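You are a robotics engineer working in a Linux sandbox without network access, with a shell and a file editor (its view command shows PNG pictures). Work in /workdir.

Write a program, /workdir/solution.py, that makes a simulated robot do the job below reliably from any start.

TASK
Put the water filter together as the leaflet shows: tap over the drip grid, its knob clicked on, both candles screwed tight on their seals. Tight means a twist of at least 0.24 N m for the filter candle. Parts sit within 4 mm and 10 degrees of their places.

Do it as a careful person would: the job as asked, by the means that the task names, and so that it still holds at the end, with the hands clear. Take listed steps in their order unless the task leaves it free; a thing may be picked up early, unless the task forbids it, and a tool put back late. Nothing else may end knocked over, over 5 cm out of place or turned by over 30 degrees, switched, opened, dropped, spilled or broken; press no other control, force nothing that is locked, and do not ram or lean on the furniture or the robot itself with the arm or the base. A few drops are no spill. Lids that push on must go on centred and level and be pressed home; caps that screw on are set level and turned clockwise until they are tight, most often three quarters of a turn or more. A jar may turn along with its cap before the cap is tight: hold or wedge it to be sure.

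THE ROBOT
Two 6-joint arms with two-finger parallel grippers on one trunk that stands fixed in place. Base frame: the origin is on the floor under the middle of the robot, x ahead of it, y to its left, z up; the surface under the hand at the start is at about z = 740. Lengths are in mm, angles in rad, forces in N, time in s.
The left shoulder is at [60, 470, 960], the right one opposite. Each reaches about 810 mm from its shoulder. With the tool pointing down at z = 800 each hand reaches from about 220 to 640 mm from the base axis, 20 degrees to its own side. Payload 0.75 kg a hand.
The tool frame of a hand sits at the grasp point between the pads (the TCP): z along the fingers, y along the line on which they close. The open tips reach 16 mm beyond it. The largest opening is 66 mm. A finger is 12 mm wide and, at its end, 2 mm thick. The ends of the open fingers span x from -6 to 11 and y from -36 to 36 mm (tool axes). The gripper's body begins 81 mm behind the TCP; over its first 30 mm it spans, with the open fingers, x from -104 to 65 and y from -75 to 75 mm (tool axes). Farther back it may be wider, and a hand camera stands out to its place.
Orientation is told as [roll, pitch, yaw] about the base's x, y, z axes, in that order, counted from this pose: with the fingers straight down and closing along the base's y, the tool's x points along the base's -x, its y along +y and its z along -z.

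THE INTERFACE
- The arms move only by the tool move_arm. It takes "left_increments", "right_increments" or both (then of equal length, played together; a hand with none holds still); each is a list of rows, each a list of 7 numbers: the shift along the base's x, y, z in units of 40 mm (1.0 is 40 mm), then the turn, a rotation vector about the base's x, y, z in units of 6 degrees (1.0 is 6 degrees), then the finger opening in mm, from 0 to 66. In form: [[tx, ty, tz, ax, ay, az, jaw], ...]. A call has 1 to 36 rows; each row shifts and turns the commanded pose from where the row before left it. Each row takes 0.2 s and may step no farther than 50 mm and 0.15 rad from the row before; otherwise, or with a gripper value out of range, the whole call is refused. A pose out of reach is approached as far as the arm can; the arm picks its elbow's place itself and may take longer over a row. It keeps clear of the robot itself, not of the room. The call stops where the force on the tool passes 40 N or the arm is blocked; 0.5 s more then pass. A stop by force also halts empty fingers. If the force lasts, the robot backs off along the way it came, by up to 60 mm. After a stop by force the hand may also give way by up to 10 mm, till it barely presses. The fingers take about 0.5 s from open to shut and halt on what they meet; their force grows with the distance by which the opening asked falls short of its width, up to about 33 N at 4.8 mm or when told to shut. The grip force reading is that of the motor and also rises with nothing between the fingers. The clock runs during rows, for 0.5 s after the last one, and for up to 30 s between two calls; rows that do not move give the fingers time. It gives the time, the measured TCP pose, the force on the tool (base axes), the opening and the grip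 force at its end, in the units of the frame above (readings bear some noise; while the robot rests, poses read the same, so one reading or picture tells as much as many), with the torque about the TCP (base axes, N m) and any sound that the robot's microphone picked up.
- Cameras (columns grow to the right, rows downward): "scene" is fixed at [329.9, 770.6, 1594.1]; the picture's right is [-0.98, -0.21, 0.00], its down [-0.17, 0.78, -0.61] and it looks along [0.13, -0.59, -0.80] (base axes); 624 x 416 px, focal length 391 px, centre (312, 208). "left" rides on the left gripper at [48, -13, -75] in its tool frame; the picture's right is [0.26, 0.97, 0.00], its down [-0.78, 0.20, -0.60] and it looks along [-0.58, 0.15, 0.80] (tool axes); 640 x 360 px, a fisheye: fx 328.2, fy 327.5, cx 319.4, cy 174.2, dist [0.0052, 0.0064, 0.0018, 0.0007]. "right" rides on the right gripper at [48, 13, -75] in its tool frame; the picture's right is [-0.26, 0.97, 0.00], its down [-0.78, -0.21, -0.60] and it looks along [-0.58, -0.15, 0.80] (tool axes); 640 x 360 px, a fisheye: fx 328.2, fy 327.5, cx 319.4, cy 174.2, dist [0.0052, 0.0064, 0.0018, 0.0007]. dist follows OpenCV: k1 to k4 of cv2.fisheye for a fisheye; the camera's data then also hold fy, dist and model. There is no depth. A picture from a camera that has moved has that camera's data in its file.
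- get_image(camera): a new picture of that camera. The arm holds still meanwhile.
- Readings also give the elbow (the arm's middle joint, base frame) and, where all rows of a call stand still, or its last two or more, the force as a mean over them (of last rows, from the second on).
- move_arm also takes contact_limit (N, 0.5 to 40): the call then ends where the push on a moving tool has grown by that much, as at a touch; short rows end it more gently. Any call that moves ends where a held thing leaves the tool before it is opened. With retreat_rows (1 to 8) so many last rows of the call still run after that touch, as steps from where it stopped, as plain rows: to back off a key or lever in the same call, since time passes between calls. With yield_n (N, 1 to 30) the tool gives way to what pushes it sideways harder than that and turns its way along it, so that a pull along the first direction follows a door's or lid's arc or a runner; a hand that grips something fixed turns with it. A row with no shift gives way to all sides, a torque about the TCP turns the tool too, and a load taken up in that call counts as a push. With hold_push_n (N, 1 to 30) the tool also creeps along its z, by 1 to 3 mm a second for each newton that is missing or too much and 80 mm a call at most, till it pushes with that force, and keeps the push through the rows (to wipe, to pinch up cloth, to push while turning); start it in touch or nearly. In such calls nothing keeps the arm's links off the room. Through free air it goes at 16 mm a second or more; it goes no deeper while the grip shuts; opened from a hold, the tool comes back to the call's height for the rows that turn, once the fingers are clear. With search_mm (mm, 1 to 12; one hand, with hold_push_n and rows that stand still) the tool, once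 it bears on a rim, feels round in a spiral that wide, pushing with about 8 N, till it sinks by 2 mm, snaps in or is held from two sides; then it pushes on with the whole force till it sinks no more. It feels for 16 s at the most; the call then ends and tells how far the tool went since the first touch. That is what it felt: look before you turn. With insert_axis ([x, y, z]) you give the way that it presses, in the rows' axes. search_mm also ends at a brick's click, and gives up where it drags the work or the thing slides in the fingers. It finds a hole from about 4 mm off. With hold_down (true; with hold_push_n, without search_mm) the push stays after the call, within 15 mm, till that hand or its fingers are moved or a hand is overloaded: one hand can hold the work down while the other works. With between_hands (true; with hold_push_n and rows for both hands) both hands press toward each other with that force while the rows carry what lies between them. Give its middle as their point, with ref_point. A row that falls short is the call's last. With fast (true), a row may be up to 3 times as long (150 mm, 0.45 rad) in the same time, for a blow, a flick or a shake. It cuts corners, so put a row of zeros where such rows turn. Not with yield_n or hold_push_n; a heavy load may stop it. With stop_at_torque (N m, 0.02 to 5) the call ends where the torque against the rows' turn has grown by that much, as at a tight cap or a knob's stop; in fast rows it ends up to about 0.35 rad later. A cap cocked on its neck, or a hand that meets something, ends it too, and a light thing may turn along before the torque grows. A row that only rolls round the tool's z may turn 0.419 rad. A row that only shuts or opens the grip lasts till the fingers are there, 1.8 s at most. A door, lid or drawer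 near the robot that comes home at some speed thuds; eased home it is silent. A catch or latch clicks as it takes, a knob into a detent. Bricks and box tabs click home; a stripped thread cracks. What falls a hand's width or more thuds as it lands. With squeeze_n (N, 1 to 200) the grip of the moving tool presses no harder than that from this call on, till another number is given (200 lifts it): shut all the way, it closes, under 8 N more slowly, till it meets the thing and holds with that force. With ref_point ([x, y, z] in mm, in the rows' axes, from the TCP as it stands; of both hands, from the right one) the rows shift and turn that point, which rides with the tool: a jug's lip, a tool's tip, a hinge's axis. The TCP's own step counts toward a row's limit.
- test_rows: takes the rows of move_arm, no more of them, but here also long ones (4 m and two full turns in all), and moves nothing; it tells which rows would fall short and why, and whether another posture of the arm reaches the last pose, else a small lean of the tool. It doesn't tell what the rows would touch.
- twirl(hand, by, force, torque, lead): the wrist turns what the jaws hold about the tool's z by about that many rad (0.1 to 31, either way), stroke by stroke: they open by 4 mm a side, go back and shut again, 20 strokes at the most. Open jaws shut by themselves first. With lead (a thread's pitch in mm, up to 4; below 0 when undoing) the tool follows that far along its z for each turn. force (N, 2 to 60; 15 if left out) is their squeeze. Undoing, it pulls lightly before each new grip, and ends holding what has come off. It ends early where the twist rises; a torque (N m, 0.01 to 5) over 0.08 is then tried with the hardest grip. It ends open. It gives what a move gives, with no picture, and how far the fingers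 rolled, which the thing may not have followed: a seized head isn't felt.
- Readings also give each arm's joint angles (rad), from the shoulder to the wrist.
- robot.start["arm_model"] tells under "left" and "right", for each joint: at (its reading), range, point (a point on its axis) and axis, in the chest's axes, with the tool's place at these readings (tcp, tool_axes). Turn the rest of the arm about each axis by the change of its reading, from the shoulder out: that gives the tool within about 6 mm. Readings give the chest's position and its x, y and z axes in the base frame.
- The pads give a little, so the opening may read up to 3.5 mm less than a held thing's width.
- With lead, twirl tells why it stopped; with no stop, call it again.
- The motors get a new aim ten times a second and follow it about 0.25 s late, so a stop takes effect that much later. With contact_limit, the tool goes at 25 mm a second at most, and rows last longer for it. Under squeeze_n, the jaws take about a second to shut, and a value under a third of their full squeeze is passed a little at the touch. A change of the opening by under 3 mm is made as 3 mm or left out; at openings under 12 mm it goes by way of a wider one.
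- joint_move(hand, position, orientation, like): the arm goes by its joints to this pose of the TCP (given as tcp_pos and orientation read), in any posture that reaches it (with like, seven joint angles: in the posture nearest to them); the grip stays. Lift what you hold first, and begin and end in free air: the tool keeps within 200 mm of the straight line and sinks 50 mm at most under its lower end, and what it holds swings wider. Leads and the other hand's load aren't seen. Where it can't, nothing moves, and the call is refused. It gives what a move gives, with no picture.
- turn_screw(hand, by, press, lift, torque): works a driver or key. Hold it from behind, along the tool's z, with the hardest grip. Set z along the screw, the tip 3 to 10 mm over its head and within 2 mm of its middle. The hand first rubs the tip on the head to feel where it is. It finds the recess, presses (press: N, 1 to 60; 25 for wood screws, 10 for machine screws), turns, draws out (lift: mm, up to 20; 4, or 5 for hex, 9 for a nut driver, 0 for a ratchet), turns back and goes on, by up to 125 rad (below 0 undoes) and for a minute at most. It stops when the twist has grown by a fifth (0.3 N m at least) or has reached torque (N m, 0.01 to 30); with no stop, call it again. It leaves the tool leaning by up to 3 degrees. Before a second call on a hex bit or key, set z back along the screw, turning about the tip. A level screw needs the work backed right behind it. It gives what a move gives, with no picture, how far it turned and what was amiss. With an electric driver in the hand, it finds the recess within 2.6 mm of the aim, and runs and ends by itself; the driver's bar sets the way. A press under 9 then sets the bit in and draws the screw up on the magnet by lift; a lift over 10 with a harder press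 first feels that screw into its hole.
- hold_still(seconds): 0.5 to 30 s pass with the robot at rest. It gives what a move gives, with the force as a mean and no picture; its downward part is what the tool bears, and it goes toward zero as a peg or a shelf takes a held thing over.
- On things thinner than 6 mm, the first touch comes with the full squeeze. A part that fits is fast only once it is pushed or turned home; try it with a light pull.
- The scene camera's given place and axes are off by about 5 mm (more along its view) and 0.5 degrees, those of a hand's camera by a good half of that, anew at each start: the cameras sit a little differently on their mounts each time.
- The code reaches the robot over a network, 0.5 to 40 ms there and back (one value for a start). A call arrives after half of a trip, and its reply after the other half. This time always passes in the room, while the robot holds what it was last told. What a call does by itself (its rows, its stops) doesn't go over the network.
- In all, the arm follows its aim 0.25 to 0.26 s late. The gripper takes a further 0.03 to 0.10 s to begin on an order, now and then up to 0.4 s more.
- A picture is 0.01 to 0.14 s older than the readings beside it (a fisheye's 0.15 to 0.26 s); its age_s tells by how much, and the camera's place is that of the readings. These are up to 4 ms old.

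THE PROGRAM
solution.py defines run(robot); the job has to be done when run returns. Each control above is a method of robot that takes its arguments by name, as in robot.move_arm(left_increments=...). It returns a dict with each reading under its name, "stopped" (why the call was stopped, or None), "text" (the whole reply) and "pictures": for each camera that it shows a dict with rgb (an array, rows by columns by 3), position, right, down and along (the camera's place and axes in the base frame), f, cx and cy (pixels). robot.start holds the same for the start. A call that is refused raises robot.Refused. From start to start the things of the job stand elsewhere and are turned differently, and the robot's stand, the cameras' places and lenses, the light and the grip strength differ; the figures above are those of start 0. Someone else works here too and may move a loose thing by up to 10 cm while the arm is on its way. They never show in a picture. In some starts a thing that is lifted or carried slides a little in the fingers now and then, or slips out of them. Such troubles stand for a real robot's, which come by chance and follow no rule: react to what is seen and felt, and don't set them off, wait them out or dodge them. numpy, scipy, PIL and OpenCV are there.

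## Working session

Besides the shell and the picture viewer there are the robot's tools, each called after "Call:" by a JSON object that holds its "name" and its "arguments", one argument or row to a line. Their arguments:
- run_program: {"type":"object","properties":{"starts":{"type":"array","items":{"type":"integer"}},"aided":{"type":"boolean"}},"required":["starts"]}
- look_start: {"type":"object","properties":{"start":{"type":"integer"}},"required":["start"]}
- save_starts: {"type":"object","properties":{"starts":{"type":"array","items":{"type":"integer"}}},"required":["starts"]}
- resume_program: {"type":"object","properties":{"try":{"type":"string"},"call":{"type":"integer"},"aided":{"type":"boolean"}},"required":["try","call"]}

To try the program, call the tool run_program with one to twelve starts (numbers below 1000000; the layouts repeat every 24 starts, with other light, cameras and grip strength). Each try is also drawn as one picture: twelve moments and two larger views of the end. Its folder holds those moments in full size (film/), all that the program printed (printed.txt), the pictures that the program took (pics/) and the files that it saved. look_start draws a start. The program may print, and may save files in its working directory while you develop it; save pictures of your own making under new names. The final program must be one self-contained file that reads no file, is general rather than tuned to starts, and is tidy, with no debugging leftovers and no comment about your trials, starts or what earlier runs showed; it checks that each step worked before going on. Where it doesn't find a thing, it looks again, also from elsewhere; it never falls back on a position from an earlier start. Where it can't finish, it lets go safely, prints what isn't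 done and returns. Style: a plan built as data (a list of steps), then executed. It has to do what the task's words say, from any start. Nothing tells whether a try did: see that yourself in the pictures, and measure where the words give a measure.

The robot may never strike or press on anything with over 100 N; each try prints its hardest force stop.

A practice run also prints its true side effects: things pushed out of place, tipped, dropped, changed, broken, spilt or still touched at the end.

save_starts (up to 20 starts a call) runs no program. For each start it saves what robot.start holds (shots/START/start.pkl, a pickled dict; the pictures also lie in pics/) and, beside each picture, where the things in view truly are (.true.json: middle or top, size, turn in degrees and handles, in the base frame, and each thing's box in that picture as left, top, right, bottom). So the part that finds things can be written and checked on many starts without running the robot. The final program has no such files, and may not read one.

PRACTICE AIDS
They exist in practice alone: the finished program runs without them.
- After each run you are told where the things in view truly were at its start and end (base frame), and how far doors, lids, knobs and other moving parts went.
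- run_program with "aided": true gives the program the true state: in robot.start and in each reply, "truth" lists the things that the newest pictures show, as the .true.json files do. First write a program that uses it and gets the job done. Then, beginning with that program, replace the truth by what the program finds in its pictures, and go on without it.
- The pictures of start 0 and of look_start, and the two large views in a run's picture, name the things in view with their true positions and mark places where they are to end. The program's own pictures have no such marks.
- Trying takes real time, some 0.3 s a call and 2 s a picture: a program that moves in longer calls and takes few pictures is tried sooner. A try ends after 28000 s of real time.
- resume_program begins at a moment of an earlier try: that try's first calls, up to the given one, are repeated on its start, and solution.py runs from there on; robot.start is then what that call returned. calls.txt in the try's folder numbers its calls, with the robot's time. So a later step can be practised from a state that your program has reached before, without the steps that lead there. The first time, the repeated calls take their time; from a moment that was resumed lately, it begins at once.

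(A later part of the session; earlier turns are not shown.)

```bash
cd /workdir; cat src/a_geom.py src/b_shapes.py src/c_vision.py
```

```text
"""Assembles the gravity water filter in the order of its leaflet, with two arms and three cameras."""
from collections import namedtuple
from itertools import combinations, product

import cv2
import numpy as np
from scipy.linalg import block_diag
from scipy.optimize import linear_sum_assignment
from scipy.spatial import cKDTree
from scipy.spatial.transform import Rotation

UP = np.array([0.0, 0.0, 1.0])
TABLE = 740.0


# ---------------------------------------------------------------- poses

def turn(w):
    return Rotation.from_rotvec(w).as_matrix()


def turn_of(R):
    return Rotation.from_matrix(R).as_rotvec()


def about_y(a):
    c, s = np.cos(a), np.sin(a)
    return np.array([[c, 0, s], [0, 1, 0], [-s, 0, c]])


def about_z(a):
    c, s = np.cos(a), np.sin(a)
    return np.array([[c, -s, 0], [s, c, 0], [0, 0, 1]])


def wrap(a):
    return (a + np.pi) % (2 * np.pi) - np.pi


def unit(v):
    return v / (np.linalg.norm(v, axis=-1, keepdims=True) + 1e-12)


def bearing(v):
    return float(np.arctan2(v[1], v[0]))


def level(a):
    return np.array([np.cos(a), np.sin(a), 0.0])


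class Pose:
    """A rigid frame: origin p (mm) and axes R (columns)."""

    def __init__(self, p=(0, 0, 0), R=None):
        self.p = np.array(p, float)
        self.R = np.eye(3) if R is None else np.array(R, float)

    def __matmul__(self, other):
        return Pose(self.p + self.R @ other.p, self.R @ other.R)

    def inv(self):
        return Pose(-self.R.T @ self.p, self.R.T)

    def out(self, points):
        return np.asarray(points, float) @ self.R.T + self.p

    def into(self, points):
        return (np.asarray(points, float) - self.p) @ self.R

    def moved(self, shift, w=(0, 0, 0)):
        return Pose(self.p + shift, turn(w) @ self.R)

    def up(self, height):
        return Pose(self.p + height * UP, self.R)

    def to(self, other):
        """Shift and rotation vector that lead from this pose to the other."""
        return np.r_[other.p - self.p, turn_of(other.R @ self.R.T)]

    @property
    def yaw(self):
        return bearing(self.R[:, 0])

    @property
    def tilt(self):
        return float(np.arccos(np.clip(self.R[2, 2], -1, 1)))


# ---------------------------------------------------------------- the parts' shapes

BLUE, WHITE, GREY, BLACK = (45, 80, 140), (195, 190, 180), (140, 143, 148), (36, 36, 36)
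RED, ORANGE, WOOD = (160, 38, 32), (175, 62, 35), (175, 145, 98)
ICE, GLASS, HAZE = (135, 155, 168), (195, 195, 188), (118, 124, 132)

# A solid of revolution. Its profile lists (radius, height, shows as a crease) from the top outward and down.
# A hazy one shows no edges but hides what is behind it; a clear one does neither.
Solid = namedtuple("Solid", "colour profile at look", defaults=((0.0, 0.0), "opaque"))

TAP, STUD = 128.3, 42.0
STUD_PROFILE = [(0, 41.4, 0), (4.6, 41.4, 0), (7.3, 36, 0), (7.3, 11, 1), (0, 11, 0)]

# A part's frame has its origin in the middle of its foot, and x towards its tray, tap or stud.
SHAPES = {
    "stand": [
        Solid(BLUE, [(0, 59, 0), (91, 59, 1), (91, 70, 1), (94, 70, 1), (94, 1, 1), (0, 1, 0)]),
        Solid(BLUE, [(0, 4.2, 0), (31.3, 4.2, 1), (31.3, 14.2, 1), (34.6, 14.2, 1), (34.6, 1, 1), (0, 1, 0)],
              (TAP, 0))],
    "grid": [Solid(GREY, [(0, 17, 0), (29.8, 17, 1), (29.8, 1, 1), (0, 1, 0)])],
    "tap tank": [
        Solid(ICE, [(85, 113, 1), (85, 117, 1), (88.4, 117, 1), (88.4, 113, 1), (85, 113, 0)]),
        Solid(WHITE, [(0, 57.5, 0), (3.6, 57.5, 0), (5, 55, 0), (5, 47.2, 0), (12, 47.2, 1), (12, 23.5, 1),
                      (6, 23.5, 0), (6, 6, 1), (0, 6, 0)], (TAP, 0)),
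        Solid(WHITE, [(0, 33.2, 0), (3, 33.2, 0), (4.4, 30.6, 0), (4.4, 18, 0), (0, 18, 0)]),
        Solid(ICE, [(0, 4, 0), (85, 4, 0), (85, 113, 0), (88, 113, 0), (88, 0, 0), (0, 0, 0)], look="clear")],
    "knob": [Solid(RED, [(0, 16, 0), (13, 16, 1), (13, 1, 1), (0, 1, 0)])],
    "cage": [Solid(WHITE, [(0, 66.8, 0), (6.9, 66.8, 1), (6.9, 32.6, 0), (29, 32.6, 1), (29, 1, 1), (0, 1, 0)])],
    "dish": [Solid(BLUE, [(24.3, 0.5, 1), (24.3, 15.8, 1), (28, 15.8, 1), (28, 4, 0), (79, 4, 0), (82.6, 12.3, 1),
                          (82.6, 31.2, 1), (89.6, 31.2, 1), (89.6, 7.6, 1), (82.2, 7.6, 0), (82.2, 0.5, 0),
                          (24.3, 0.5, 0)])],
    "cartridge": [Solid(BLACK, [(0, 49, 0), (26.8, 49, 1), (26.8, 43.8, 1), (22.7, 43.8, 0), (22.7, 1, 0), (0, 1, 0)])],
    "candle tank": [
        Solid(GLASS, [(85, 91.3, 1), (85, 95, 1), (88.6, 95, 1), (88.6, 91.3, 1), (85, 91.3, 0)]),
        Solid(BLUE, STUD_PROFILE, (STUD, 0)),
        Solid(BLUE, STUD_PROFILE, (-STUD, 0)),
        Solid(GLASS, [(85, 0, 0), (85, 91, 0), (88, 91, 0), (88, 0, 0), (85, 0, 0)], look="clear"),
        Solid(HAZE, [(0, 10.5, 0), (83, 10.5, 0), (83, 0, 0), (0, 0, 0)], look="hazy")],
    "seal": [Solid(ORANGE, [(8.7, 0.5, 1), (8.7, 9, 1), (16.9, 9, 1), (16.9, 0.5, 1), (8.7, 0.5, 0)])],
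    "candle": [
        Solid(WHITE, [(0, 71.1, 0), (14, 71.1, 0), (18, 68.9, 0), (21.2, 65.4, 0), (24.6, 60.2, 0), (24.6, 9.7, 0),
                      (0, 9.7, 0)]),
        Solid(BLUE, [(24.6, 9.7, 1), (27, 9.7, 0), (27, 1, 1), (0, 1, 0)])],
    "lid": [Solid(BLUE, [(0, 44.8, 0), (14, 44.8, 1), (14, 19.3, 1), (88, 13.2, 0), (89.9, 11.6, 0), (89.9, 9.8, 1),
                         (83.9, 9.8, 0), (83.9, 1, 0), (0, 1, 0)])],
}
RADIUS = {kind: max(c[0] for s in shape for c in s.profile) for kind, shape in SHAPES.items()}
EXTENT = {kind: max(abs(s.at[0]) + c[0] for s in shape for c in s.profile) for kind, shape in SHAPES.items()}
HEIGHT = {kind: max(c[1] for s in shape for c in s.profile) for kind, shape in SHAPES.items()}

FACING_KINDS = [kind for kind, shape in SHAPES.items() if any(any(solid.at) for solid in shape)]

# How a part rests: how far along its axis its bulk is, the height of that point, the tilt of the axis, and how far
# it may seem to reach over other parts.
Lie = namedtuple("Lie", "bulk height tilt overlap", defaults=(12,))
UPRIGHT, LEVEL = Lie(0, 0, 0), 0.04
ON_ITS_SIDE = {"candle": Lie(38, 25.6, 1.618), "cartridge": Lie(25, 25.0, 1.475), "cage": Lie(17, 29.0, 1.571)}


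def kind_of(part):
    return part.rstrip(" 12")


def toppled(pose):
    return pose.tilt > 1


def leans(pose):
    return LEVEL < pose.tilt <= 1


def lies_after_fall(kind):
    """The other ways than upright in which a part may come to rest: on its side or, if wide, propped on something."""
    radius, half = RADIUS[kind], HEIGHT[kind] / 2
    if radius > 50:
        return [Lie(half, half * np.cos(tilt) + radius * np.sin(tilt), tilt, radius + 31) for tilt in (0.14, 0.35)]
    return [ON_ITS_SIDE[kind]] if kind in ON_ITS_SIDE else []


def resting(lie, point, R, floor=0.0):
    """The pose of a part with its bulk over this point, tipped from the axes R until it rests this way."""
    R = turn((lie.tilt - Pose(R=R).tilt) * unit(np.cross(UP, R[:, 2]))) @ R
    return Pose([*point[:2], TABLE + floor + lie.height] - lie.bulk * R[:, 2], R)


def hull_points(kind):
    """Points that stake out a part's surface."""
    points = []
    for solid in SHAPES[kind]:
        rz = np.array(solid.profile, float)[:, :2]
        for a, b in zip(rz, rz[1:]):
            for r, z in np.linspace(a, b, int(np.linalg.norm(b - a) / 30) + 1, endpoint=False):
                t = np.linspace(0, 2 * np.pi, int(r / 3) + 1, endpoint=False)
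                points.append(np.column_stack([solid.at[0] + r * np.cos(t), solid.at[1] + r * np.sin(t), z + 0 * t]))
    points = np.vstack(points)
    return points[np.unique(np.round(points / 9), axis=0, return_index=True)[1]]


def distance_to(kind, points):
    """Signed distance from points in a part's frame to its surface."""
    best = np.full(len(points), np.inf)
    for solid in SHAPES[kind]:
        a = np.array(solid.profile, float)[:, :2]
        run = np.roll(a, -1, 0) - a
        d = np.column_stack([np.hypot(*(points[:, :2] - solid.at).T) + 1e-6, points[:, 2]])[:, None] - a
        t = np.clip((d * run).sum(2) / ((run * run).sum(1) + 1e-9), 0, 1)
        crossed = (((d[..., 1] < 0) != (d[..., 1] < run[:, 1]))
                   & (d[..., 0] < d[..., 1] * run[:, 0] / (run[:, 1] + 1e-9)))
        gap = np.linalg.norm(d - t[..., None] * run, axis=2).min(1)
        best = np.minimum(best, np.where(crossed.sum(1) % 2, -gap, gap))
    return best


# ---------------------------------------------------------------- pictures

class View:
    """A picture with its lens and the pose of its camera (x right, y down, z along the view)."""

    def __init__(self, picture, camera=None):
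        self.rgb = cv2.GaussianBlur(np.asarray(picture["rgb"], np.float32), (0, 0), 0.6)
        self.f = np.array([picture["f"], picture.get("fy", picture["f"])], float)
        self.centre = np.array([picture["cx"], picture["cy"]], float) - 0.5
        self.dist = np.array(picture["dist"], float) if picture.get("model") == "fisheye" else None
        axes = np.column_stack([picture["right"], picture["down"], picture["along"]])
        self.pose = Pose(picture["position"], Rotation.from_matrix(axes).as_matrix())
        self.free, self.camera = np.ones(self.rgb.shape[:2], np.uint8), camera

    def lens(self, q):
        """Pixels of points that are given in the camera's frame."""
        if self.dist is None:
            return q[..., :2] / np.maximum(q[..., 2:], 1.0) * self.f + self.centre
        r = np.hypot(q[..., 0], q[..., 1]) + 1e-9
        t = np.arctan2(r, q[..., 2])
        k, u = self.dist, t * t
        bent = t * (1 + u * (k[0] + u * (k[1] + u * (k[2] + u * k[3]))))
        return q[..., :2] * (bent / r)[..., None] * self.f + self.centre

    def pixels(self, points):
        return self.lens(self.pose.into(points))

    def sample(self, image, uv, outside=None):
        """Values of an image at the pixels uv (rows by columns by 2)."""
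        uv = np.clip(uv, -50, 5000).astype(np.float32)
        if outside is None:
            return cv2.remap(image, uv, None, cv2.INTER_LINEAR, borderMode=cv2.BORDER_REPLICATE)
        return cv2.remap(image, uv, None, cv2.INTER_NEAREST, borderMode=cv2.BORDER_CONSTANT, borderValue=outside)

    def open_at(self, uv):
        """Whether these pixels lie in the picture and clear of the robot."""
        return self.sample(self.free, uv[None], 0)[0] > 0 if len(uv) else np.zeros(0, bool)


def outline(shape, eye, pitch):
    """Creases and contours of a shape as seen from eye, about one sample for each pitch (rad) of the view.

    A row holds point, tangent, a direction across the edge, solid, profile corner, and the face seen on either side.
    """
    rows = []
    for k, solid in enumerate(shape):
        if solid.look != "opaque":
            continue
        rz = np.array(solid.profile, float)[:, :2]
        run = np.diff(rz, axis=0)
        normal = unit(np.column_stack([-run[:, 1], run[:, 0]]))
        base = np.array([*solid.at, 0.0])
        e = eye - base
        far, side = np.hypot(e[0], e[1]), bearing(e)
        closed = np.allclose(rz[0], rz[-1])
        for i, (r, z) in enumerate(rz[:-1]):
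            step = pitch * np.hypot(far, e[2] - z)
            if r > 0:
                a = np.linspace(0, 2 * np.pi, int(np.clip(2 * np.pi * r / step, 8, 160)), endpoint=False) + 0.1
                c, s = np.cos(a), np.sin(a)
                before, after = normal[i - 1] if i or closed else normal[i], normal[i]
                facing = np.array([n[0] * (far * np.cos(a - side) - r) + n[1] * (e[2] - z) > 0
                                   for n in (before, after)])
                convex = before[0] * after[1] - before[1] * after[0] < 0
                keep = (facing[0] != facing[1]) & convex | facing.all(0) & bool(solid.profile[i][2])
                contour = facing[0] != facing[1]
                along = np.where(facing[1][:, None], -unit(run[i]), unit(run[i - 1]))
                inner = np.where(facing[1], after[1], before[1])
                rows.append(np.column_stack([
                    base[0] + r * c, base[1] + r * s, z + 0 * c, -s, c, 0 * c,
                    along[:, 0] * c, along[:, 0] * s, along[:, 1],
                    k + 0 * c, i + 0 * c, inner, np.where(contour, np.nan, before[1])])[keep])
            n, length = normal[i], np.linalg.norm(run[i])
            cos = (r - n[1] / n[0] * (e[2] - z)) / max(far, 1e-6) if n[0] > 0.3 else 2
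            if abs(cos) < 1 and length > 2.5:
                m = int(np.clip(length / step, 1, 16))
                t = np.tile((np.arange(m) + 0.5) / m, 2)
                a = side + np.repeat([-1, 1], m) * np.arccos(cos)
                c, s, d = np.cos(a), np.sin(a), run[i] / length
                rr = r + t * run[i, 0]
                rows.append(np.column_stack([
                    base[0] + rr * c, base[1] + rr * s, z + t * run[i, 1], d[0] * c, d[0] * s, d[1] + 0 * c,
                    n[0] * c, n[0] * s, n[1] + 0 * c, k + 0 * c, i + t, n[1] + 0 * c, np.nan * c]))
    return np.vstack(rows)


def cast(shape, eye, rays, beyond):
    """Where rays from eye first meet the shape after the given distances: distance, and colour there."""
    best, colour = np.full(len(rays), np.inf), np.zeros((len(rays), 3))
    for solid in shape:
        rz = np.array(solid.profile, float)[:, :2]
        e = eye - np.array([*solid.at, 0.0])
        middle = np.array([0, 0, rz[:, 1].mean()]) - e
        ball = np.hypot(rz[:, 0], rz[:, 1] - rz[:, 1].mean()).max()
        near = np.flatnonzero(middle @ middle - (rays @ middle) ** 2 < ball * ball)
        if solid.look == "clear" or not len(near):
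            continue
        d = rays[near]
        dd, ed, ee = (d[:, :2] ** 2).sum(1)[:, None], (d[:, :2] @ e[:2])[:, None], e[:2] @ e[:2]
        r0, z0, (dr, dz) = rz[:-1, 0], rz[:-1, 1], np.diff(rz, axis=0).T
        flat = np.abs(dz) < 1e-6
        slope = np.where(flat, 0, dr / np.where(flat, 1, dz))
        u, v = r0 + slope * (e[2] - z0), slope * d[:, 2:]
        a, b, c = dd - v * v + 1e-12, ed - u * v, ee - u * u
        root = np.sqrt(np.maximum(b * b - a * c, 0))
        for sign in (-1, 1):
            t = np.where(flat, (z0 - e[2]) / (d[:, 2:] + 1e-12), (-b + sign * root) / a)
            r = np.sqrt(np.maximum(ee + t * (2 * ed + t * dd), 0))
            s = np.where(flat, (r - r0) / (dr + 1e-12), (e[2] + t * d[:, 2:] - z0) / (dz + 1e-12))
            t = np.where((flat | (root > 0)) & (s >= 0) & (s <= 1) & (t > beyond[near, None]), t, np.inf).min(1)
            nearer = near[t < best[near]]
            best[near] = np.minimum(best[near], t)
            colour[nearer] = solid.colour
    return best, colour


Edges = namedtuple("Edges", "points uv normal inside outside source")


def edges_of(view, bodies, index, pitch=0.013):
    """The visible edge samples of bodies[index], with the colours to expect on either side of them."""
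    shape, pose = bodies[index]
    eye = view.pose.p
    o = outline(shape, pose.into(eye), pitch)
    o = o[view.open_at(view.pixels(pose.out(o[:, :3])))]
    points = pose.out(o[:, :3])
    depth = np.linalg.norm(points - eye, axis=1)
    rays = (points - eye) / depth[:, None]
    uv = view.pixels(points)
    tangent = unit(view.pixels(pose.out(o[:, :3] + 0.1 * o[:, 3:6])) - uv)
    normal = np.column_stack([-tangent[:, 1], tangent[:, 0]])
    normal *= np.where(((view.pixels(pose.out(o[:, :3] + 0.1 * o[:, 6:9])) - uv) * normal).sum(1) < 0, -1, 1)[:, None]
    seen, back, behind = np.ones(len(o), bool), np.full(len(o), np.inf), np.tile(np.array(WOOD, float), (len(o), 1))
    for other, place in bodies if len(o) else ():
        start, ways = place.into(eye), rays @ place.R
        if (np.linalg.norm(np.cross(ways, start - 50 * UP), axis=1) > 175).all():
            continue
        seen &= cast(other, start, ways, 0 * depth)[0] > depth - 1.5
        t, colour = cast(other, start, ways, depth + 1.5)
        behind[t < back], back = colour[t < back], np.minimum(back, t)
    own = np.array([solid.colour for solid in shape], float)[o[:, 9].astype(int)]
    crease = np.isfinite(o[:, 12])
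    inside = own * (0.7 + 0.3 * o[:, 11:12])
    outside = np.where(crease[:, None], own * (0.7 + 0.3 * np.nan_to_num(o[:, 12:13])), behind)
    return Edges(*(a[seen] for a in (o[:, :3], uv, normal, inside, outside, o[:, 9:11])))


def responses(view, e, span):
    """How well each place within span pixels across an edge sample looks like that edge, and the gradient there."""
    t = np.arange(-span - 2, span + 3)
    line = e.uv[:, None] + t[None, :, None] * e.normal[:, None]
    aside = e.normal[:, None, ::-1] * [-1.5, 1.5]
    p = sum(view.sample(view.rgb, line + k * aside) for k in (-1, 0, 1)) / 3
    gradient = np.linalg.norm(p[:, 3:-1] - p[:, 1:-3], axis=2)
    strength = (gradient / (p[:, 2:-2].mean(2) + 25)) ** 2
    log = np.log(p + 10)
    seen, want = log[:, 4:] - log[:, :-4], (np.log(e.outside + 10) - np.log(e.inside + 10))[:, None]
    light, want_light = seen.mean(2), want.mean(2)
    hue, want_hue = seen - light[..., None], want - want_light[..., None]
    size = (want_hue ** 2).sum(2)
    agree = np.where(size > 0.02, np.clip((hue * want_hue).sum(2) / (0.25 * size + 1e-9), 0.02, 1),
                     np.exp(-(hue ** 2).sum(2) / 0.1))
    agree *= np.where((np.abs(want_light) > np.where(size > 0.02, 0.6, 0.15)) & (light * want_light < 0), 0.25, 1)
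    free = view.sample(view.free, line[:, 2:-2], 0)
    return strength / (strength + 0.08 ** 2) * agree * free, gradient


def peaks(view, e, span, count=3):
    """The best candidates for each edge sample: offsets along its normal (pixels) and their strengths."""
    score, g = responses(view, e, span)
    a, b, c = g[:, :-2], g[:, 1:-1], g[:, 2:]
    score = np.where((b > a) & (b >= c), score[:, 1:-1], 0)
    offset = np.arange(1 - span, span) + np.clip(0.5 * (a - c) / (a - 2 * b + c - 1e-6), -0.5, 0.5)
    best = np.argsort(-score, axis=1)[:, :count]
    return np.take_along_axis(offset, best, 1), np.take_along_axis(score, best, 1)


def likeliest(offsets, strengths, shift, sigma):
    """For edge samples now shifted so far: the residual towards their candidates, and its weight (0 to 1)."""
    r = offsets - shift[..., None]
    w = strengths * np.exp(-0.5 * (r / sigma) ** 2)
    total = w.sum(-1)
    return (w * r).sum(-1) / (total + 1e-9), total / (total + 0.15)


def twist_jacobian(view, q, normal):
    """How far points q (camera frame) move along their image normals for a shift and a turn in that frame."""
    uv = view.lens(q)
    g = np.column_stack([((view.lens(q + 0.01 * d) - uv) * normal).sum(1) / 0.01 for d in np.eye(3)])
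    return np.hstack([g, np.cross(q, g)])


# ---------------------------------------------------------------- the hands in a picture

# Edges of one finger (ends, where to sample, which side is dark), and convex pieces of it; y counts from its pad.
FINGER_EDGES = [((8.41, -0.06, 16), (-1.31, -0.06, 16), np.linspace(0.25, 0.75, 4), 1),
                ((-1.31, -0.06, 16), (-20.93, 5.38, -38), np.linspace(0.06, 0.9, 24), 1),
                ((8.41, 2.29, 16), (19.27, 25.46, -38), np.linspace(0.06, 0.85, 24), -1)]
FINGER_HULLS = [
    [(8.4, 0, 16), (-1.3, 0, 16), (8.4, 2.3, 16), (-21, 5.4, -38), (19.3, 5.4, -38), (19.3, 25.5, -38)],
    [(-21, 5.4, -38), (19, 5.4, -38), (19, 25.5, -38), (-35, 9, -76), (18, 9, -76), (18, 33, -76)],
    [(15.5 + 10.5 * np.cos(a), y, -50 + 10.5 * np.sin(a)) for a in np.arange(12) * np.pi / 6 for y in (6, 31)]]
PALM_HULLS = [[(x, y, z) for x in (-45, 65) for y in (-75, 75) for z in (-81, -135)],
              [(x, y, z) for x in (-115, -40) for y in (-35, 35) for z in (-75, -150)]]


def nominal_mount(side):
    along, right = np.array([-0.577, 0.153 * side, 0.802]), np.array([0.2565 * side, 0.9666, 0])
    axes = np.column_stack([right, np.cross(along, right), along])
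    return Pose([48, -13 * side, -75], Rotation.from_matrix(axes).as_matrix())


def on_fingers(points, opening):
    """Points of one finger, on both fingers in the tool's frame."""
    return [(np.array(points, float) + [0, opening / 2, 0]) * [1, side, 1] for side in (-1, 1)]


def finger_hulls(opening):
    return [hull for piece in FINGER_HULLS for hull in on_fingers(piece, opening)]


def limb_hull(a, b, radius):
    u = unit(np.cross(b - a, [0.3, 0.9, 0.1]))
    v = np.cross(unit(b - a), u)
    return np.array([end + radius * (np.cos(t) * u + np.sin(t) * v)
                     for end in (a, b) for t in np.arange(8) * np.pi / 4])


def blank_out(view, hulls, margin):
    """Marks the picture as not free wherever these convex bodies cover it."""
    mask = np.ones_like(view.free)
    for hull in hulls:
        corners = view.pose.into(hull)
        if corners[:, 2].max() < 2:
            continue
        corners[:, 2] = np.maximum(corners[:, 2], 1.0)
        ring = corners[cv2.convexHull((corners[:, :2] / corners[:, 2:]).astype(np.float32), returnPoints=False)[:, 0]]
        dense = np.vstack([np.linspace(a, b, 8) for a, b in zip(unit(ring), unit(np.roll(ring, -1, 0)))]) * 1000
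        cv2.fillPoly(mask, [np.round(np.clip(view.lens(dense), -9000, 9000)).astype(np.int32)], 0)
    view.free &= cv2.erode(mask, cv2.getStructuringElement(cv2.MORPH_ELLIPSE, (2 * margin + 1,) * 2))


def fit_mount(view, mount, opening):
    """The pose of a hand's camera in its tool frame, from the outlines of the dark fingers."""
    points, tangents = [], []
    for a, b, where, dark in FINGER_EDGES:
        for side, (p, q) in zip((-1, 1), on_fingers([a, b], opening)):
            points.append(p + where[:, None] * (q - p))
            tangents.append(np.tile(unit(q - p) * side * dark, (len(where), 1)))
    points, tangents, nominal = np.vstack(points), np.vstack(tangents), mount
    prior = np.diag(1 / np.array([2.5, 2.5, 2.5, 0.0035, 0.0035, 0.0035]) ** 2)
    for span in (22, 16, 8, 4, 3):
        uv = view.lens(mount.into(points))
        along = unit(view.lens(mount.into(points + 0.1 * tangents)) - uv)
        normal = np.column_stack([-along[:, 1], along[:, 0]])
        line = uv[:, None] + np.arange(-span - 2, span + 3)[None, :, None] * normal[:, None]
        light = sum(view.sample(view.rgb, line + k * along[:, None]) for k in (-2, 0, 2)).mean(2) / 3
        rise = light[:, 2:] - light[:, :-2]
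        i = rise[:, 1:-1].argmax(1) + 1
        a, b, c = (rise[np.arange(len(i)), i + k] for k in (-1, 0, 1))
        found = uv + normal * (i - span - 1 + np.clip(0.5 * (a - c) / (a - 2 * b + c - 1e-9), -1, 1))[:, None]
        clear = (b > 12) & view.open_at(uv + 8 * normal) & view.open_at(uv - 8 * normal)
        for k in range(6):
            q, scale = mount.into(points), max(0.3, span / 4 / (k + 1))
            r, J = ((view.lens(q) - found) * normal).sum(1), -twist_jacobian(view, q, normal)
            w, off = clear / (scale ** 2 + r * r), nominal.inv() @ mount
            d = -np.linalg.solve(J.T @ (J * w[:, None]) + prior, J.T @ (w * r) + prior @ np.r_[off.p, turn_of(off.R)])
            mount = mount @ Pose(d[:3], turn(d[3:]))
    return mount, float((clear & (np.abs(r) < 0.8)).mean())
```

```bash
cd /workdir; cat src/e_world.py
```

```text
# ---------------------------------------------------------------- what is believed about arms, cameras and parts

def carried(lever):
    """Maps the shift and turn of a frame to those of a point that rides on it at this lever."""
    M = np.eye(6)
    M[:3, 3:] = np.cross(np.eye(3), lever).T
    return M


def twice(R):
    return np.kron(np.eye(2), R)


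def spread(sideways, upward, tilt, spin):
    return np.diag(np.array([sideways, sideways, upward, tilt, tilt, spin], float) ** 2)


class Belief:
    """Named poses and vectors with the joint covariance of their errors: an extended Kalman filter."""

    def __init__(self):
        self.value, self.index, self.cov = {}, {}, np.zeros((0, 0))

    def rows(self, name):
        return np.eye(len(self.cov))[self.index[name]]

    def set(self, name, value, noise, source=None):
        """Gives an entry a new value, whose error is the noise plus source times the errors so far."""
        if name not in self.index:
            self.index[name] = slice(len(self.cov), len(self.cov) + len(noise))
            self.cov = np.pad(self.cov, (0, len(noise)))
        F = np.eye(len(self.cov))
        F[self.index[name]] = 0 if source is None else np.pad(source, ((0, 0), (0, len(F) - source.shape[1])))
        self.cov = F @ self.cov @ F.T
        self.cov[self.index[name], self.index[name]] += noise
        self.value[name] = value

    def shifted(self, dx):
        steps = {name: dx[i] for name, i in self.index.items()}
        return {name: v.moved(steps[name][:3], steps[name][3:]) if isinstance(v, Pose) else v + steps[name]
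                for name, v in self.value.items()}

    def gain(self, G, information):
        return np.linalg.solve(np.eye(len(G)) + G @ self.cov @ G.T @ information, G @ self.cov).T

    def update(self, G, information, pull):
        """Takes in a measurement of G times the errors, given as information matrix and information vector."""
        K = self.gain(G, information)
        self.value = self.shifted(K @ pull)
        self.cov = self.cov - K @ information @ G @ self.cov
        self.cov = (self.cov + self.cov.T) / 2

    def observe(self, G, residual, sigma):
        information = np.diag(np.broadcast_to(1 / np.square(sigma), len(G)))
        self.update(G, information, information @ residual)


Term = namedtuple("Term", "edges A G offsets strengths contrast aside")
# samples: how much of a part's edges is in view. match: the share of them that is found. aside: how many of those
# belong to its tray, tap or studs, which alone tell the way it faces.
Sighting = namedtuple("Sighting", "samples match aside")
UNSEEN = Sighting(0, 0.0, 0)
PLAY = 0.0013
MODEL_ERROR = spread(0.2, 0.4, 0.003, 0.004)


def edge_term(view, bodies, index, G, cov, span=None):
    """The edges of bodies[index] as equations in its pose before the camera, whose error is G times that of cov."""
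    e, (shape, pose) = edges_of(view, bodies, index), bodies[index]
    if len(e.uv) < 6:
        return None
    points = pose.out(e.points)
    g = twist_jacobian(view, view.pose.into(points), e.normal)[:, :3] @ view.pose.R.T
    A = np.hstack([g, np.cross(points - pose.p, g)])
    if span is None:
        span = int(np.clip(3 * np.sqrt(((A @ (G @ cov @ G.T)) * A).sum(1).max()) + 3, 4, 45))
    contrast = np.minimum(np.linalg.norm(np.log((e.outside + 10) / (e.inside + 10)), axis=1) / 0.6, 1) ** 2
    aside = np.array([any(solid.at) for solid in shape])[e.source[:, 0].astype(int)]
    return Term(e, A, G, *peaks(view, e, span, 3 + span // 12), contrast, aside)


def edge_equations(term, shift, sigma):
    """Information and pull of a part's edges on its pose before the camera, shifted so far; and how it is seen."""
    r, w = likeliest(term.offsets, term.strengths, term.A @ shift, sigma)
    match = (w * term.contrast).sum() / (term.contrast.sum() + 1e-9)
    if w[term.aside].sum() < max(6, 0.3 * term.aside.sum()):
        w = w * ~term.aside
    weighted = term.A.T * w / (3 * sigma ** 2)
    soften = np.linalg.inv(np.eye(6) + weighted @ term.A @ MODEL_ERROR)
    return (soften @ weighted @ term.A, soften @ weighted @ (r + term.A @ shift),
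            Sighting(term.contrast.sum(), match, w[term.aside].sum()))


def best_shift(term, cov):
    """The pose error that fits a part's edges best, sought from many starts within what its covariance allows."""
    values, vectors = np.linalg.eigh(cov)
    root = vectors * np.sqrt(np.maximum(values, 0))
    B = term.A @ root
    blur = np.linalg.norm(B, axis=1)
    u = np.random.default_rng(0).normal(size=(48 if blur.max() > 2 else 6, 6)) * 1.3
    u[0] = 0
    for sigma in np.repeat(np.geomspace(np.maximum(0.8, 0.4 * blur), 0.8, 4), 3, axis=0):
        r, w = likeliest(term.offsets, term.strengths, u @ B.T, sigma[:, None])
        weighted = B.T * w[:, None] / sigma ** 2
        u = u + np.linalg.solve(weighted @ B + np.eye(6), weighted @ r[..., None] - u[..., None])[..., 0]
    return root @ u[((w * (0.2 + term.contrast)).sum(1) - 0.5 * (u * u).sum(1)).argmax()]


class World(Belief):
    """The true places of the tools, the cameras and the parts, as far as readings and pictures tell them."""

    def __init__(self, robot, arms):
        super().__init__()
        self.robot, self.arms = robot, arms
        self.holder, self.stated_mount = {}, {}
        self.set("scene", View(robot.start["pictures"]["scene"]).pose, spread(5, 7, 0.009, 0.009))
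        for hand, arm in arms.items():
            offsets, flex = [0.015, 0.01, 0.01, 0.045, 0.035, 0.045], [0.004] * 6
            backlash = -np.array([0.4, 1.2, 1.5, 0.8, 1.3, 0.6]) / 1000
            self.set((hand, "joints"), np.r_[np.zeros(12), backlash], np.diag(np.r_[offsets, flex, [0.0007] * 6] ** 2))
            self.set((hand, "play"), np.zeros(6), PLAY ** 2 * np.eye(6))
            self.set((hand, "shift"), np.zeros(3), np.diag([64.0, 64.0, 16.0]))
            self.set((hand, "mount"), nominal_mount(SIDES[hand]), spread(2.5, 2.5, 0.0035, 0.0035))
            self.observe(self.frame(hand)[1][:3], np.zeros(3), 4.0)
            self.stated_mount[hand] = arm.reading.inv() @ View(robot.start["pictures"][hand]).pose

    # ---- frames

    def joint_error(self, hand, q, sense):
        features = np.hstack([np.eye(6), np.diag(gravity_levers(q)), np.diag(sense)])
        return features @ self.value[hand, "joints"] + self.value[hand, "play"], features

    def links(self, hand, q):
        """The true chain of an arm at the readings q."""
        c = chain(hand, q + self.joint_error(hand, q, self.arms[hand].sense)[0])
        return c._replace(tool=c.tool.moved(self.value[hand, "shift"]))

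    def readings_for(self, hand, tool):
        """The joint readings at which the tool truly has this pose."""
        q, arm = joints_for(hand, tool.moved(-self.value[hand, "shift"])), self.arms[hand]
        way = q - self.joint_error(hand, q, arm.sense)[0] - arm.q
        return q - self.joint_error(hand, q, np.where(np.abs(way) > 0.004, np.sign(way), arm.sense))[0]

    def frame(self, name):
        """The pose of a tool, camera or part in the room, and how it depends on the errors."""
        if name in SIDES:
            arm = self.arms[name]
            c, features = self.links(name, arm.q), self.joint_error(name, arm.q, arm.sense)[1]
            G = c.jacobian @ (features @ self.rows((name, "joints")) + self.rows((name, "play")))
            G[:3] += self.rows((name, "shift"))
            return c.tool, G
        hand = name[0] if isinstance(name, tuple) else self.holder.get(name)
        if hand is None:
            return self.value[name], self.rows(name)
        tool, G = self.frame(hand)
        return tool @ self.value[name], carried(tool.R @ self.value[name].p) @ G + twice(tool.R) @ self.rows(name)

    def pose(self, name):
        if name in SIDES:
            return self.links(name, self.arms[name].q).tool
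        return self.pose(self.holder[name]) @ self.value[name] if self.holder.get(name) else self.value[name]

    @property
    def parts(self):
        return list(self.holder)

    def held_by(self, hand):
        return next((part for part, holder in self.holder.items() if holder == hand), None)

    # ---- changes

    def put(self, part, pose, noise, on=None):
        """The part now stands at this pose; on names the part or tool from which its place and tilt were reckoned."""
        source = None
        if on is not None:
            base, G = self.frame(on)
            source = np.diag([1, 1, 1, 1, 1, 0]) @ carried(pose.p - base.p) @ G
        self.holder[part] = None
        self.set(part, pose, noise, source)

    def put_down(self, part, pose, doubt, floor=0.0):
        """The part now rests below this pose, on the table or on a floor so far above it."""
        lie = ON_ITS_SIDE.get(kind_of(part), UPRIGHT) if toppled(pose) else UPRIGHT
        unevenness = 2.0 if floor else 0.8 if lie.tilt else 0.2
        self.put(part, resting(lie, pose.out(lie.bulk * UP), pose.R, floor),
                 spread(doubt, unevenness, unevenness ** 2 / 100, doubt / 70))

    def forget(self, parts):
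        self.holder = {part: hand for part, hand in self.holder.items() if part not in parts}

    def hold(self, part, hand, pose_in_tool):
        self.holder[part] = hand
        self.set(part, pose_in_tool, np.zeros((6, 6)))

    def loosen(self, name, noise):
        """Adds doubt to a pose; a held part turns about the point between the pads."""
        M = carried(self.value[name].p) if self.holder.get(name) else np.eye(6)
        self.cov[self.index[name], self.index[name]] += M @ noise @ M.T

    def loosen_together(self, parts, noise):
        """Adds a doubt that these parts share, as if they turned about the first of them."""
        S = np.zeros((len(self.cov), 6))
        for part in parts:
            S[self.index[part]] = carried(self.value[part].p - self.value[parts[0]].p)
        self.cov += S @ noise @ S.T

    def age_play(self):
        for hand, arm in self.arms.items():
            kept, arm.travelled = np.exp(-arm.travelled / 0.25), 0.0
            self.set((hand, "play"), kept * self.value[hand, "play"], (1 - kept ** 2) * PLAY ** 2 * np.eye(6),
                     kept * self.rows((hand, "play")))

    # ---- pictures

    def take(self, camera):
        """A new picture; that of a hand's camera also tells where its arm has come to rest."""
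        picture = self.robot.get_image(camera=camera)["pictures"][camera]
        view = View(picture, (camera, "mount") if camera in SIDES else camera)
        if camera in SIDES:
            self.arms[camera].stand_at(view.pose @ self.stated_mount[camera].inv(), self.arms[camera].q)
        self.age_play()
        return view

    def hide_robot(self, view):
        view.pose, view.free = self.frame(view.camera)[0], np.ones_like(view.free)
        for hand, arm in self.arms.items():
            c, hulls = self.links(hand, arm.q), finger_hulls(arm.width)
            own = view.camera == (hand, "mount")
            hulls = [c.tool.out(hull) for hull in (hulls if own else hulls + PALM_HULLS)]
            limbs = [(c.shoulder, c.elbow, 70), (c.elbow, c.wrist, 45), (c.wrist, c.tool.out([0, 0, -110]), 45)]
            blank_out(view, hulls + ([] if own else [limb_hull(*limb) for limb in limbs]), 4)

    def term(self, view, part, span=None):
        view.pose, camera_errors = self.frame(view.camera)
        pose, G = self.frame(part)
        bodies = [(SHAPES[kind_of(p)], self.pose(p)) for p in self.parts]
        return edge_term(view, bodies, self.parts.index(part), G - carried(pose.p - view.pose.p) @ camera_errors,
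                         self.cov, span)

    def swing_camera(self, view):
        """Finds the turn of a hand's camera at which all parts together fit best, while it is still far off."""
        terms = [(t.edges, self.pose(p)) for p in self.parts if (t := self.term(view, p, 4))]
        if not terms:
            return
        score = cv2.dilate(np.vstack([responses(view, e, 45)[0] for e, _ in terms]), np.ones((1, 3)))
        J = np.vstack([twist_jacobian(view, view.pose.into(p.out(e.points)), e.normal)[:, 3:] for e, p in terms])
        score, J = score[::1 + len(J) // 500], J[::1 + len(J) // 500]
        fine, coarse = np.arange(-0.1, 0.101, 0.005), np.arange(-0.075, 0.076, 0.015)
        turns = np.stack(np.meshgrid(fine, fine, coarse), -1).reshape(-1, 3)
        totals = [score[np.arange(len(J)), np.clip(np.round(w @ J.T).astype(int) + 45, 0, 90)].sum(1)
                  for w in np.array_split(turns, 8)]
        best, G = -view.pose.R @ turns[np.concatenate(totals).argmax()], self.frame(view.camera)[1]
        self.observe(G, np.r_[0, 0, 0, best], np.array([6, 6, 6, 0.012, 0.012, 0.012]))

    def fit(self, view):
        """Corrects the belief by a picture, and tells how well each part was seen where it is now believed to be."""
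        self.hide_robot(view)
        prior_value, prior_cov = dict(self.value), self.cov
        G = self.frame(view.camera)[1][3:]
        if view.camera != "scene" and np.trace(G @ self.cov @ G.T) > 0.02 ** 2:
            self.swing_camera(view)
        worth = {p: t.contrast.sum() for p in self.parts if (t := self.term(view, p, 4))}
        seen, trusted = {}, []
        for part in sorted(worth, key=worth.get, reverse=True):
            term = self.term(view, part)
            if term:
                information, pull, seen[part] = edge_equations(
                    term, best_shift(term, term.G @ self.cov @ term.G.T), 0.8)
                if seen[part].match > 0.3:
                    self.update(term.G, information, pull)
                    trusted.append(part)
        for sigma in (1.2, 0.7):
            terms = {p: t for p in trusted if (t := self.term(view, p, 4))}
            dx = np.zeros(len(self.cov))
            for name, v in prior_value.items():
                dx[self.index[name]] = v.to(self.value[name]) if isinstance(v, Pose) else self.value[name] - v
            self.value, self.cov = dict(prior_value), prior_cov
            if not terms:
                break
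            G, shifts = np.vstack([t.G for t in terms.values()]), np.zeros((len(terms), 6))
            for _ in range(4):
                equations = [edge_equations(t, shift, sigma) for t, shift in zip(terms.values(), shifts)]
                information = block_diag(*[e[0] for e in equations])
                pull = np.concatenate([e[1] for e in equations]) + information @ G @ dx
                shifts = (G @ (self.gain(G, information) @ pull - dx)).reshape(-1, 6)
            self.update(G, information, pull)
            seen.update({p: e[2] for p, e in zip(terms, equations)})
        view.pose = self.frame(view.camera)[0]
        return seen

    def measure_mount(self, hand, view):
        """Finds how a hand's camera sits, from its picture of the fingers; tells whether they were clear enough."""
        mount, fit = fit_mount(view, nominal_mount(SIDES[hand]), self.arms[hand].width)
        if fit > 0.7:
            self.observe(self.rows((hand, "mount")), self.value[hand, "mount"].to(mount),
                         np.array([0.3, 0.3, 0.5, 0.0025, 0.0025, 0.0025]))
        return fit > 0.7
```

```bash
cd /workdir; cat src/j_job.py; cat dev/t10.py
```

```text
# ---------------------------------------------------------------- the job

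PITCH, STROKE = 3.0, 5.6
SCREWING_GRIP, SCREWING_PRESS = 68.0, 10.0
RISING, TIGHT = 0.2, 0.43
MOST_ASKEW = 0.15


class Job(Handler):
    """The steps of the plan. Each can be begun again after a trouble."""

    # ---- preparing the table

    def shift_first(self, parts):
        """Shifts one of these parts to a better place; tells whether there was one."""
        part, move = self.room.next_move(parts)
        if part:
            self.use(move.grasp.hand)
            self.carry(part, move)
        return bool(part)

    def make_room(self):
        for _ in range(24):
            if not self.shift_first(self.room.misplaced()):
                break
        if any(self.room.in_lane(part) for part in self.room.loose()):
            raise Trouble("the way of the stand is not clear")

    def draw_stand(self):
        for _ in range(6):
            self.make_room()
            if np.linalg.norm(self.room.work_spot().p - self.world.pose("stand").p) < 12:
                self.study("stand", other_than(BUILDER))
                self.room.drawn = True
                return
            grasp, spot = self.room.next_pull()
            self.use(grasp.hand)
            self.drag(grasp, spot)
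        raise Trouble("the stand does not come to the work spot")

    # ---- fitting a part

    def fetch(self, part):
        """Takes a part up in a way that serves for its seat; tells the way that it is to face there."""
        for _ in range(4):
            move = self.room.way_to_seat(part, self.world.pose(part))
            if move.cost < HANDY + 2 or not self.shift_first([part]) and move.grasp:
                self.use(move.grasp.hand)
                self.pick(part, move.grasp)
                return move.target.R
        raise Trouble(f"the {part} cannot be brought within reach")

    def insert(self, part):
        """Fetches a part and lowers it into its seat; tells the hand that still holds it."""
        facing = self.fetch(part)
        hand, seat = self.world.holder[part], SEATS[part]
        for _ in range(3):
            self.offer(part, facing)
            self.lower(part, facing)
            if self.misfit(part)[1] < seat.drop + 5:
                return hand
            self.back_off(hand, 15)
        raise Trouble(f"the {part} does not go in")

    def leave(self, part):
        """Lets a part go in its seat, and draws the hand back."""
        world, hand, seat = self.world, self.world.holder[part], SEATS[part]
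        self.let_go(hand)
        pose = world.pose(part)
        place = Pose([*pose.p[:2], self.seat_of(part)[2] + seat.rest], about_z(pose.yaw))
        world.put(part, place, spread(1.5, 2.5, 0.02, 0.04), on=seat.on)
        if kind_of(part) == "seal":
            self.tuck(part, hand)
        self.back_off(hand, 80 if kind_of(part) in ("seal", "cage") else 45)
        return hand

    def askew(self, part):
        """By how much a part is turned from the nearest way that it may face."""
        turned = self.world.pose(part).yaw - self.world.pose("stand").yaw
        return min((wrap(turned - yaw) for yaw in SEATS[part].yaws or [turned]), key=abs)

    def fault(self, part):
        """How badly a part sits; below 1 it is well in its seat."""
        cocked, (beside, above) = self.world.pose(part).tilt * RADIUS[kind_of(part)], self.misfit(part)
        return max(beside / 4.5, (above - SEATS[part].rest) / 3.5, cocked / 1.6, abs(self.askew(part)) / 0.2)

    def accept(self, part):
        """Notes a part as fitted, level in its seat."""
        world, seat, pose = self.world, SEATS[part], self.world.pose(part)
        yaw = pose.yaw
        if seat.yaws:
            yaw += np.pi * (abs(wrap(yaw - world.pose("stand").yaw - seat.yaws[0])) > np.pi / 2)
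        place = Pose([*pose.p[:2], self.seat_of(part)[2] + seat.rest], about_z(yaw))
        world.put(part, place, spread(0.6, 0 if seat.rest else 0.3, 0.001, 0.01), on=seat.on)
        self.room.fitted.append(part)

    def fit(self, part):
        for bearable in (1.0, 1.2, 1.5, 2.0):
            if self.fault(part) > 1:
                self.insert(part)
                self.study(part, self.leave(part))
            if self.fault(part) < bearable:
                return self.accept(part)
        raise Trouble(f"the {part} does not sit well")

    def square_up(self, part, bearable):
        """Measures anew which way a fitted vessel faces, and turns it true if it is askew by more than is bearable."""
        for limit in (bearable, bearable, bearable, MOST_ASKEW):
            self.world.loosen_together(self.room.stack_on("stand"), spread(0.7, 0, 0, 0.05))
            self.study("tap tank", BUILDER)
            if abs(self.askew(part)) <= limit:
                return
            self.twist(part, BUILDER, -self.askew(part))
        raise Trouble(f"the {part} does not face the right way")

    def click_on(self, part):
        """Sets the knob on its stem and presses it until it clicks, while the other hand holds the tank down."""
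        hand, tank = self.insert(part), SEATS[part].on
        arm, helper = self.arms[hand], other_than(hand)
        self.take_rim(tank, helper, self.world.pose(tank).yaw + np.pi)
        self.push_down(helper, 9)
        arm.heard = ""
        for force in (17, 23, 30):
            if not arm.heard:
                self.push_down(hand, force)
        if not arm.heard:
            raise Trouble(f"the {part} does not click")
        self.unsettle()
        self.leave(part)
        self.accept(part)
        self.let_go(helper)
        self.back_off(helper)
        self.unsettle()
        self.look(hand)
        self.look(helper)

    # ---- screwing a candle down

    def wound_back(self, part, height=0.0):
        """The upright pose of the builder's tool round a candle, turned as far back as a stroke needs."""
        tool = Pose(self.world.pose(part).p, tool_axes(0.0)).up(SCREWING_GRIP + height)
        return tool @ Pose(R=about_z(SIDES[BUILDER] * joints_for(BUILDER, tool)[5] - STROKE / 2))

    def stroke(self, part):
        """Turns a gripped candle, in ever smaller steps as it nears its seal; tells the twist, if it came tight."""
        arm, turned, twists = self.arms[BUILDER], 0.0, [0.0]
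        while turned < STROKE - 0.01:
            to_go = self.misfit(part)[1] * 2 * np.pi / PITCH
            step = max(0.08, 0.4 * (to_go - 1.2)) if to_go < 12 else STROKE
            step = min(STROKE - turned, 0.04 if twists[-1] > RISING else step)
            stopped = arm.roll(step)
            turned += step
            self.world.value[part] = self.world.value[part].up(-step * PITCH / (2 * np.pi))
            if stopped or not self.grips(BUILDER, part):
                raise Trouble(f"the {part} cannot be turned")
            twists.append(arm.torque[2])
            if twists[-1] > TIGHT or min(twists[-3:]) > TIGHT - 0.1:
                return twists[-1]
        return None

    def see_dragged(self, part):
        """Looks how far the vessels have been dragged round by a candle."""
        world = self.world
        self.unsettle()
        world.loosen_together([part] + [p for p in self.room.stack_on("stand") if p != part], spread(0, 0, 0, 0.05))
        world.loosen_together(self.room.stack_on(SEATS[part].on), spread(0, 0, 0, 0.04))
        world.fit(world.take(BUILDER))

    def tighten(self, part):
        world, hand, arm = self.world, BUILDER, self.arms[BUILDER]
        self.use(hand)
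        arm.jaw = 60.0
        self.travel(hand, self.wound_back(part, 30))
        world.fit(world.take(hand))
        self.settle(hand, self.wound_back(part, 24), 1.2, tries=2)
        self.slide(hand, self.wound_back(part), step=6)
        for _ in range(6):
            self.settle(hand, self.wound_back(part), 1.3, tries=2)
            arm.grip(0, squeeze_n=200)
            self.push_down(hand, SCREWING_PRESS)
            twist = self.stroke(part)
            arm.relax(56)
            if twist:
                break
            arm.roll(-STROKE)
            self.see_dragged(part)
        self.back_off(hand, 50)
        world.loosen(part, spread(0, 1.5, 0, 0))
        self.see_dragged(part)
        if not twist or self.misfit(part)[1] > 3.5:
            raise Trouble(f"the {part} does not come tight on its seal")
        print(f"The {part} is tight, at a twist of {twist:.2f} N m.")

    # ---- troubles

    def empty_hands(self):
        """Sets down what the hands hold, or notes that it is lost, and draws them back."""
        for arm in self.arms.values():
            arm.relax(arm.jaw)
        for hand in SIDES:
            part = self.world.held_by(hand)
            if part and not self.grips(hand, part):
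                self.world.put_down(part, self.world.pose(part), 10)
                self.doubted.add(part)
            if not self.world.held_by(hand) and not self.rests(hand):
                self.let_go(hand)
                self.back_off(hand, 70)
        for hand in SIDES:
            if part := self.world.held_by(hand):
                self.use(hand)
                self.bear(hand, PINCHES[kind_of(part)].weight)
                self.set_down(part, self.room.spare_place(part), wary=False)

    def take_stock(self):
        """Looks over the table, seeks the loose parts that are not where they were, and stands fallen ones up."""
        self.look("scene")
        movable = self.room.loose() + ["stand"] * ("tap tank" not in self.room.fitted)
        lost = [p for p in movable if p in self.doubted or p not in self.world.parts or self.room.is_borne(p)]
        if "stand" in lost:
            self.world.forget(self.room.fitted)
        missing = self.seek(lost)
        if "stand" in lost and "stand" not in missing:
            self.reckon_grid()
        for part in self.room.loose():
            if part not in missing:
                self.right(part)
        complain_of(missing)

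    def withdraw(self):
        for hand in SIDES:
            self.rest(hand)

    def carry_out(self, step):
        """Does a step, and begins it again after a trouble; tells the trouble that made it give up, if any."""
        trouble, self.missed = None, set()
        for _ in range(TRIES):
            try:
                if trouble:
                    self.empty_hands()
                    self.withdraw()
                if self.room.table:
                    self.take_stock()
                if trouble and self.room.drawn:
                    self.study(self.room.vessels()[-1], BUILDER)
                return step.action(self, *step.arguments)
            except (Trouble, self.robot.Refused) as error:
                trouble = error
                print(f"Trouble in '{step.text}': {error}")
        return trouble

    def stand_down(self):
        for action in (self.empty_hands, self.withdraw):
            try:
                action()
            except (Trouble, self.robot.Refused) as error:
                print(f"Trouble in standing down: {error}")


Step = namedtuple("Step", "text action arguments", defaults=((),))
TRIES = 8
PLAN = [
    Step("find the parts", Job.survey),
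    Step("lay the drip grid in the tray", Job.fit, ["grid"]),
    Step("draw the stand within reach of both hands", Job.draw_stand),
    Step("set the tap tank on the stand, its tap over the grid", Job.fit, ["tap tank"]),
    Step("see that the tap is over the grid", Job.square_up, ["tap tank", 0.08]),
    Step("click the knob on the tap", Job.click_on, ["knob"]),
    Step("turn the tap true over the grid", Job.square_up, ["tap tank", 0.045]),
    Step("set the stone cage in the tap tank", Job.fit, ["cage"]),
    Step("set the middle dish on the tap tank", Job.fit, ["dish"]),
    Step("hang the cartridge in the dish", Job.fit, ["cartridge"]),
    Step("set the candle tank on the dish", Job.fit, ["candle tank"]),
    Step("put a seal on the first stud", Job.fit, ["seal 1"]),
    Step("put a seal on the second stud", Job.fit, ["seal 2"]),
    Step("set a candle on the first stud", Job.fit, ["candle 1"]),
    Step("screw the first candle tight", Job.tighten, ["candle 1"]),
    Step("set a candle on the second stud", Job.fit, ["candle 2"]),
    Step("screw the second candle tight", Job.tighten, ["candle 2"]),
    Step("turn the candle tank true", Job.square_up, ["candle tank", 0.075]),
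    Step("put the lid on", Job.fit, ["lid"]),
    Step("take the hands away", Job.withdraw),
]


def run(robot):
    job = Job(robot)
    for k, step in enumerate(PLAN):
        if job.carry_out(step):
            job.stand_down()
            print("Not done: " + "; ".join(later.text for later in PLAN[k:]) + ".")
            return
    print("The water filter is put together.")
src=open('/workdir/dev/ov.py').read().split("if __name__")[0]; exec(src)
ims=[]
for a in sys.argv[1:]:
    run,n=a.split(':'); W,v,d=world_of(run,n); seen=W.fit(v)
    im=overlay(v,[(SHAPES[kind_of(p)],W.pose(p)) for p in ('tap tank','knob','stand','grid') if p in W.parts],s=4,gain=1.3); raw=overlay(v,[],s=4,gain=1.3)
    u=(v.pixels(W.pose('tap tank').out([[TAP,0,35]]))[0]*4).astype(int); P=lambda I:np.pad(I,((300,300),(300,300),(0,0)))[u[1]+100:u[1]+500,u[0]+100:u[0]+500]
    c=np.vstack([P(raw),P(im)]); cv2.putText(c,a,(5,20),0,0.6,(0,255,255),2); ims.append(c)
cv2.imwrite('/tmp/ov.png',np.hstack(ims))
```

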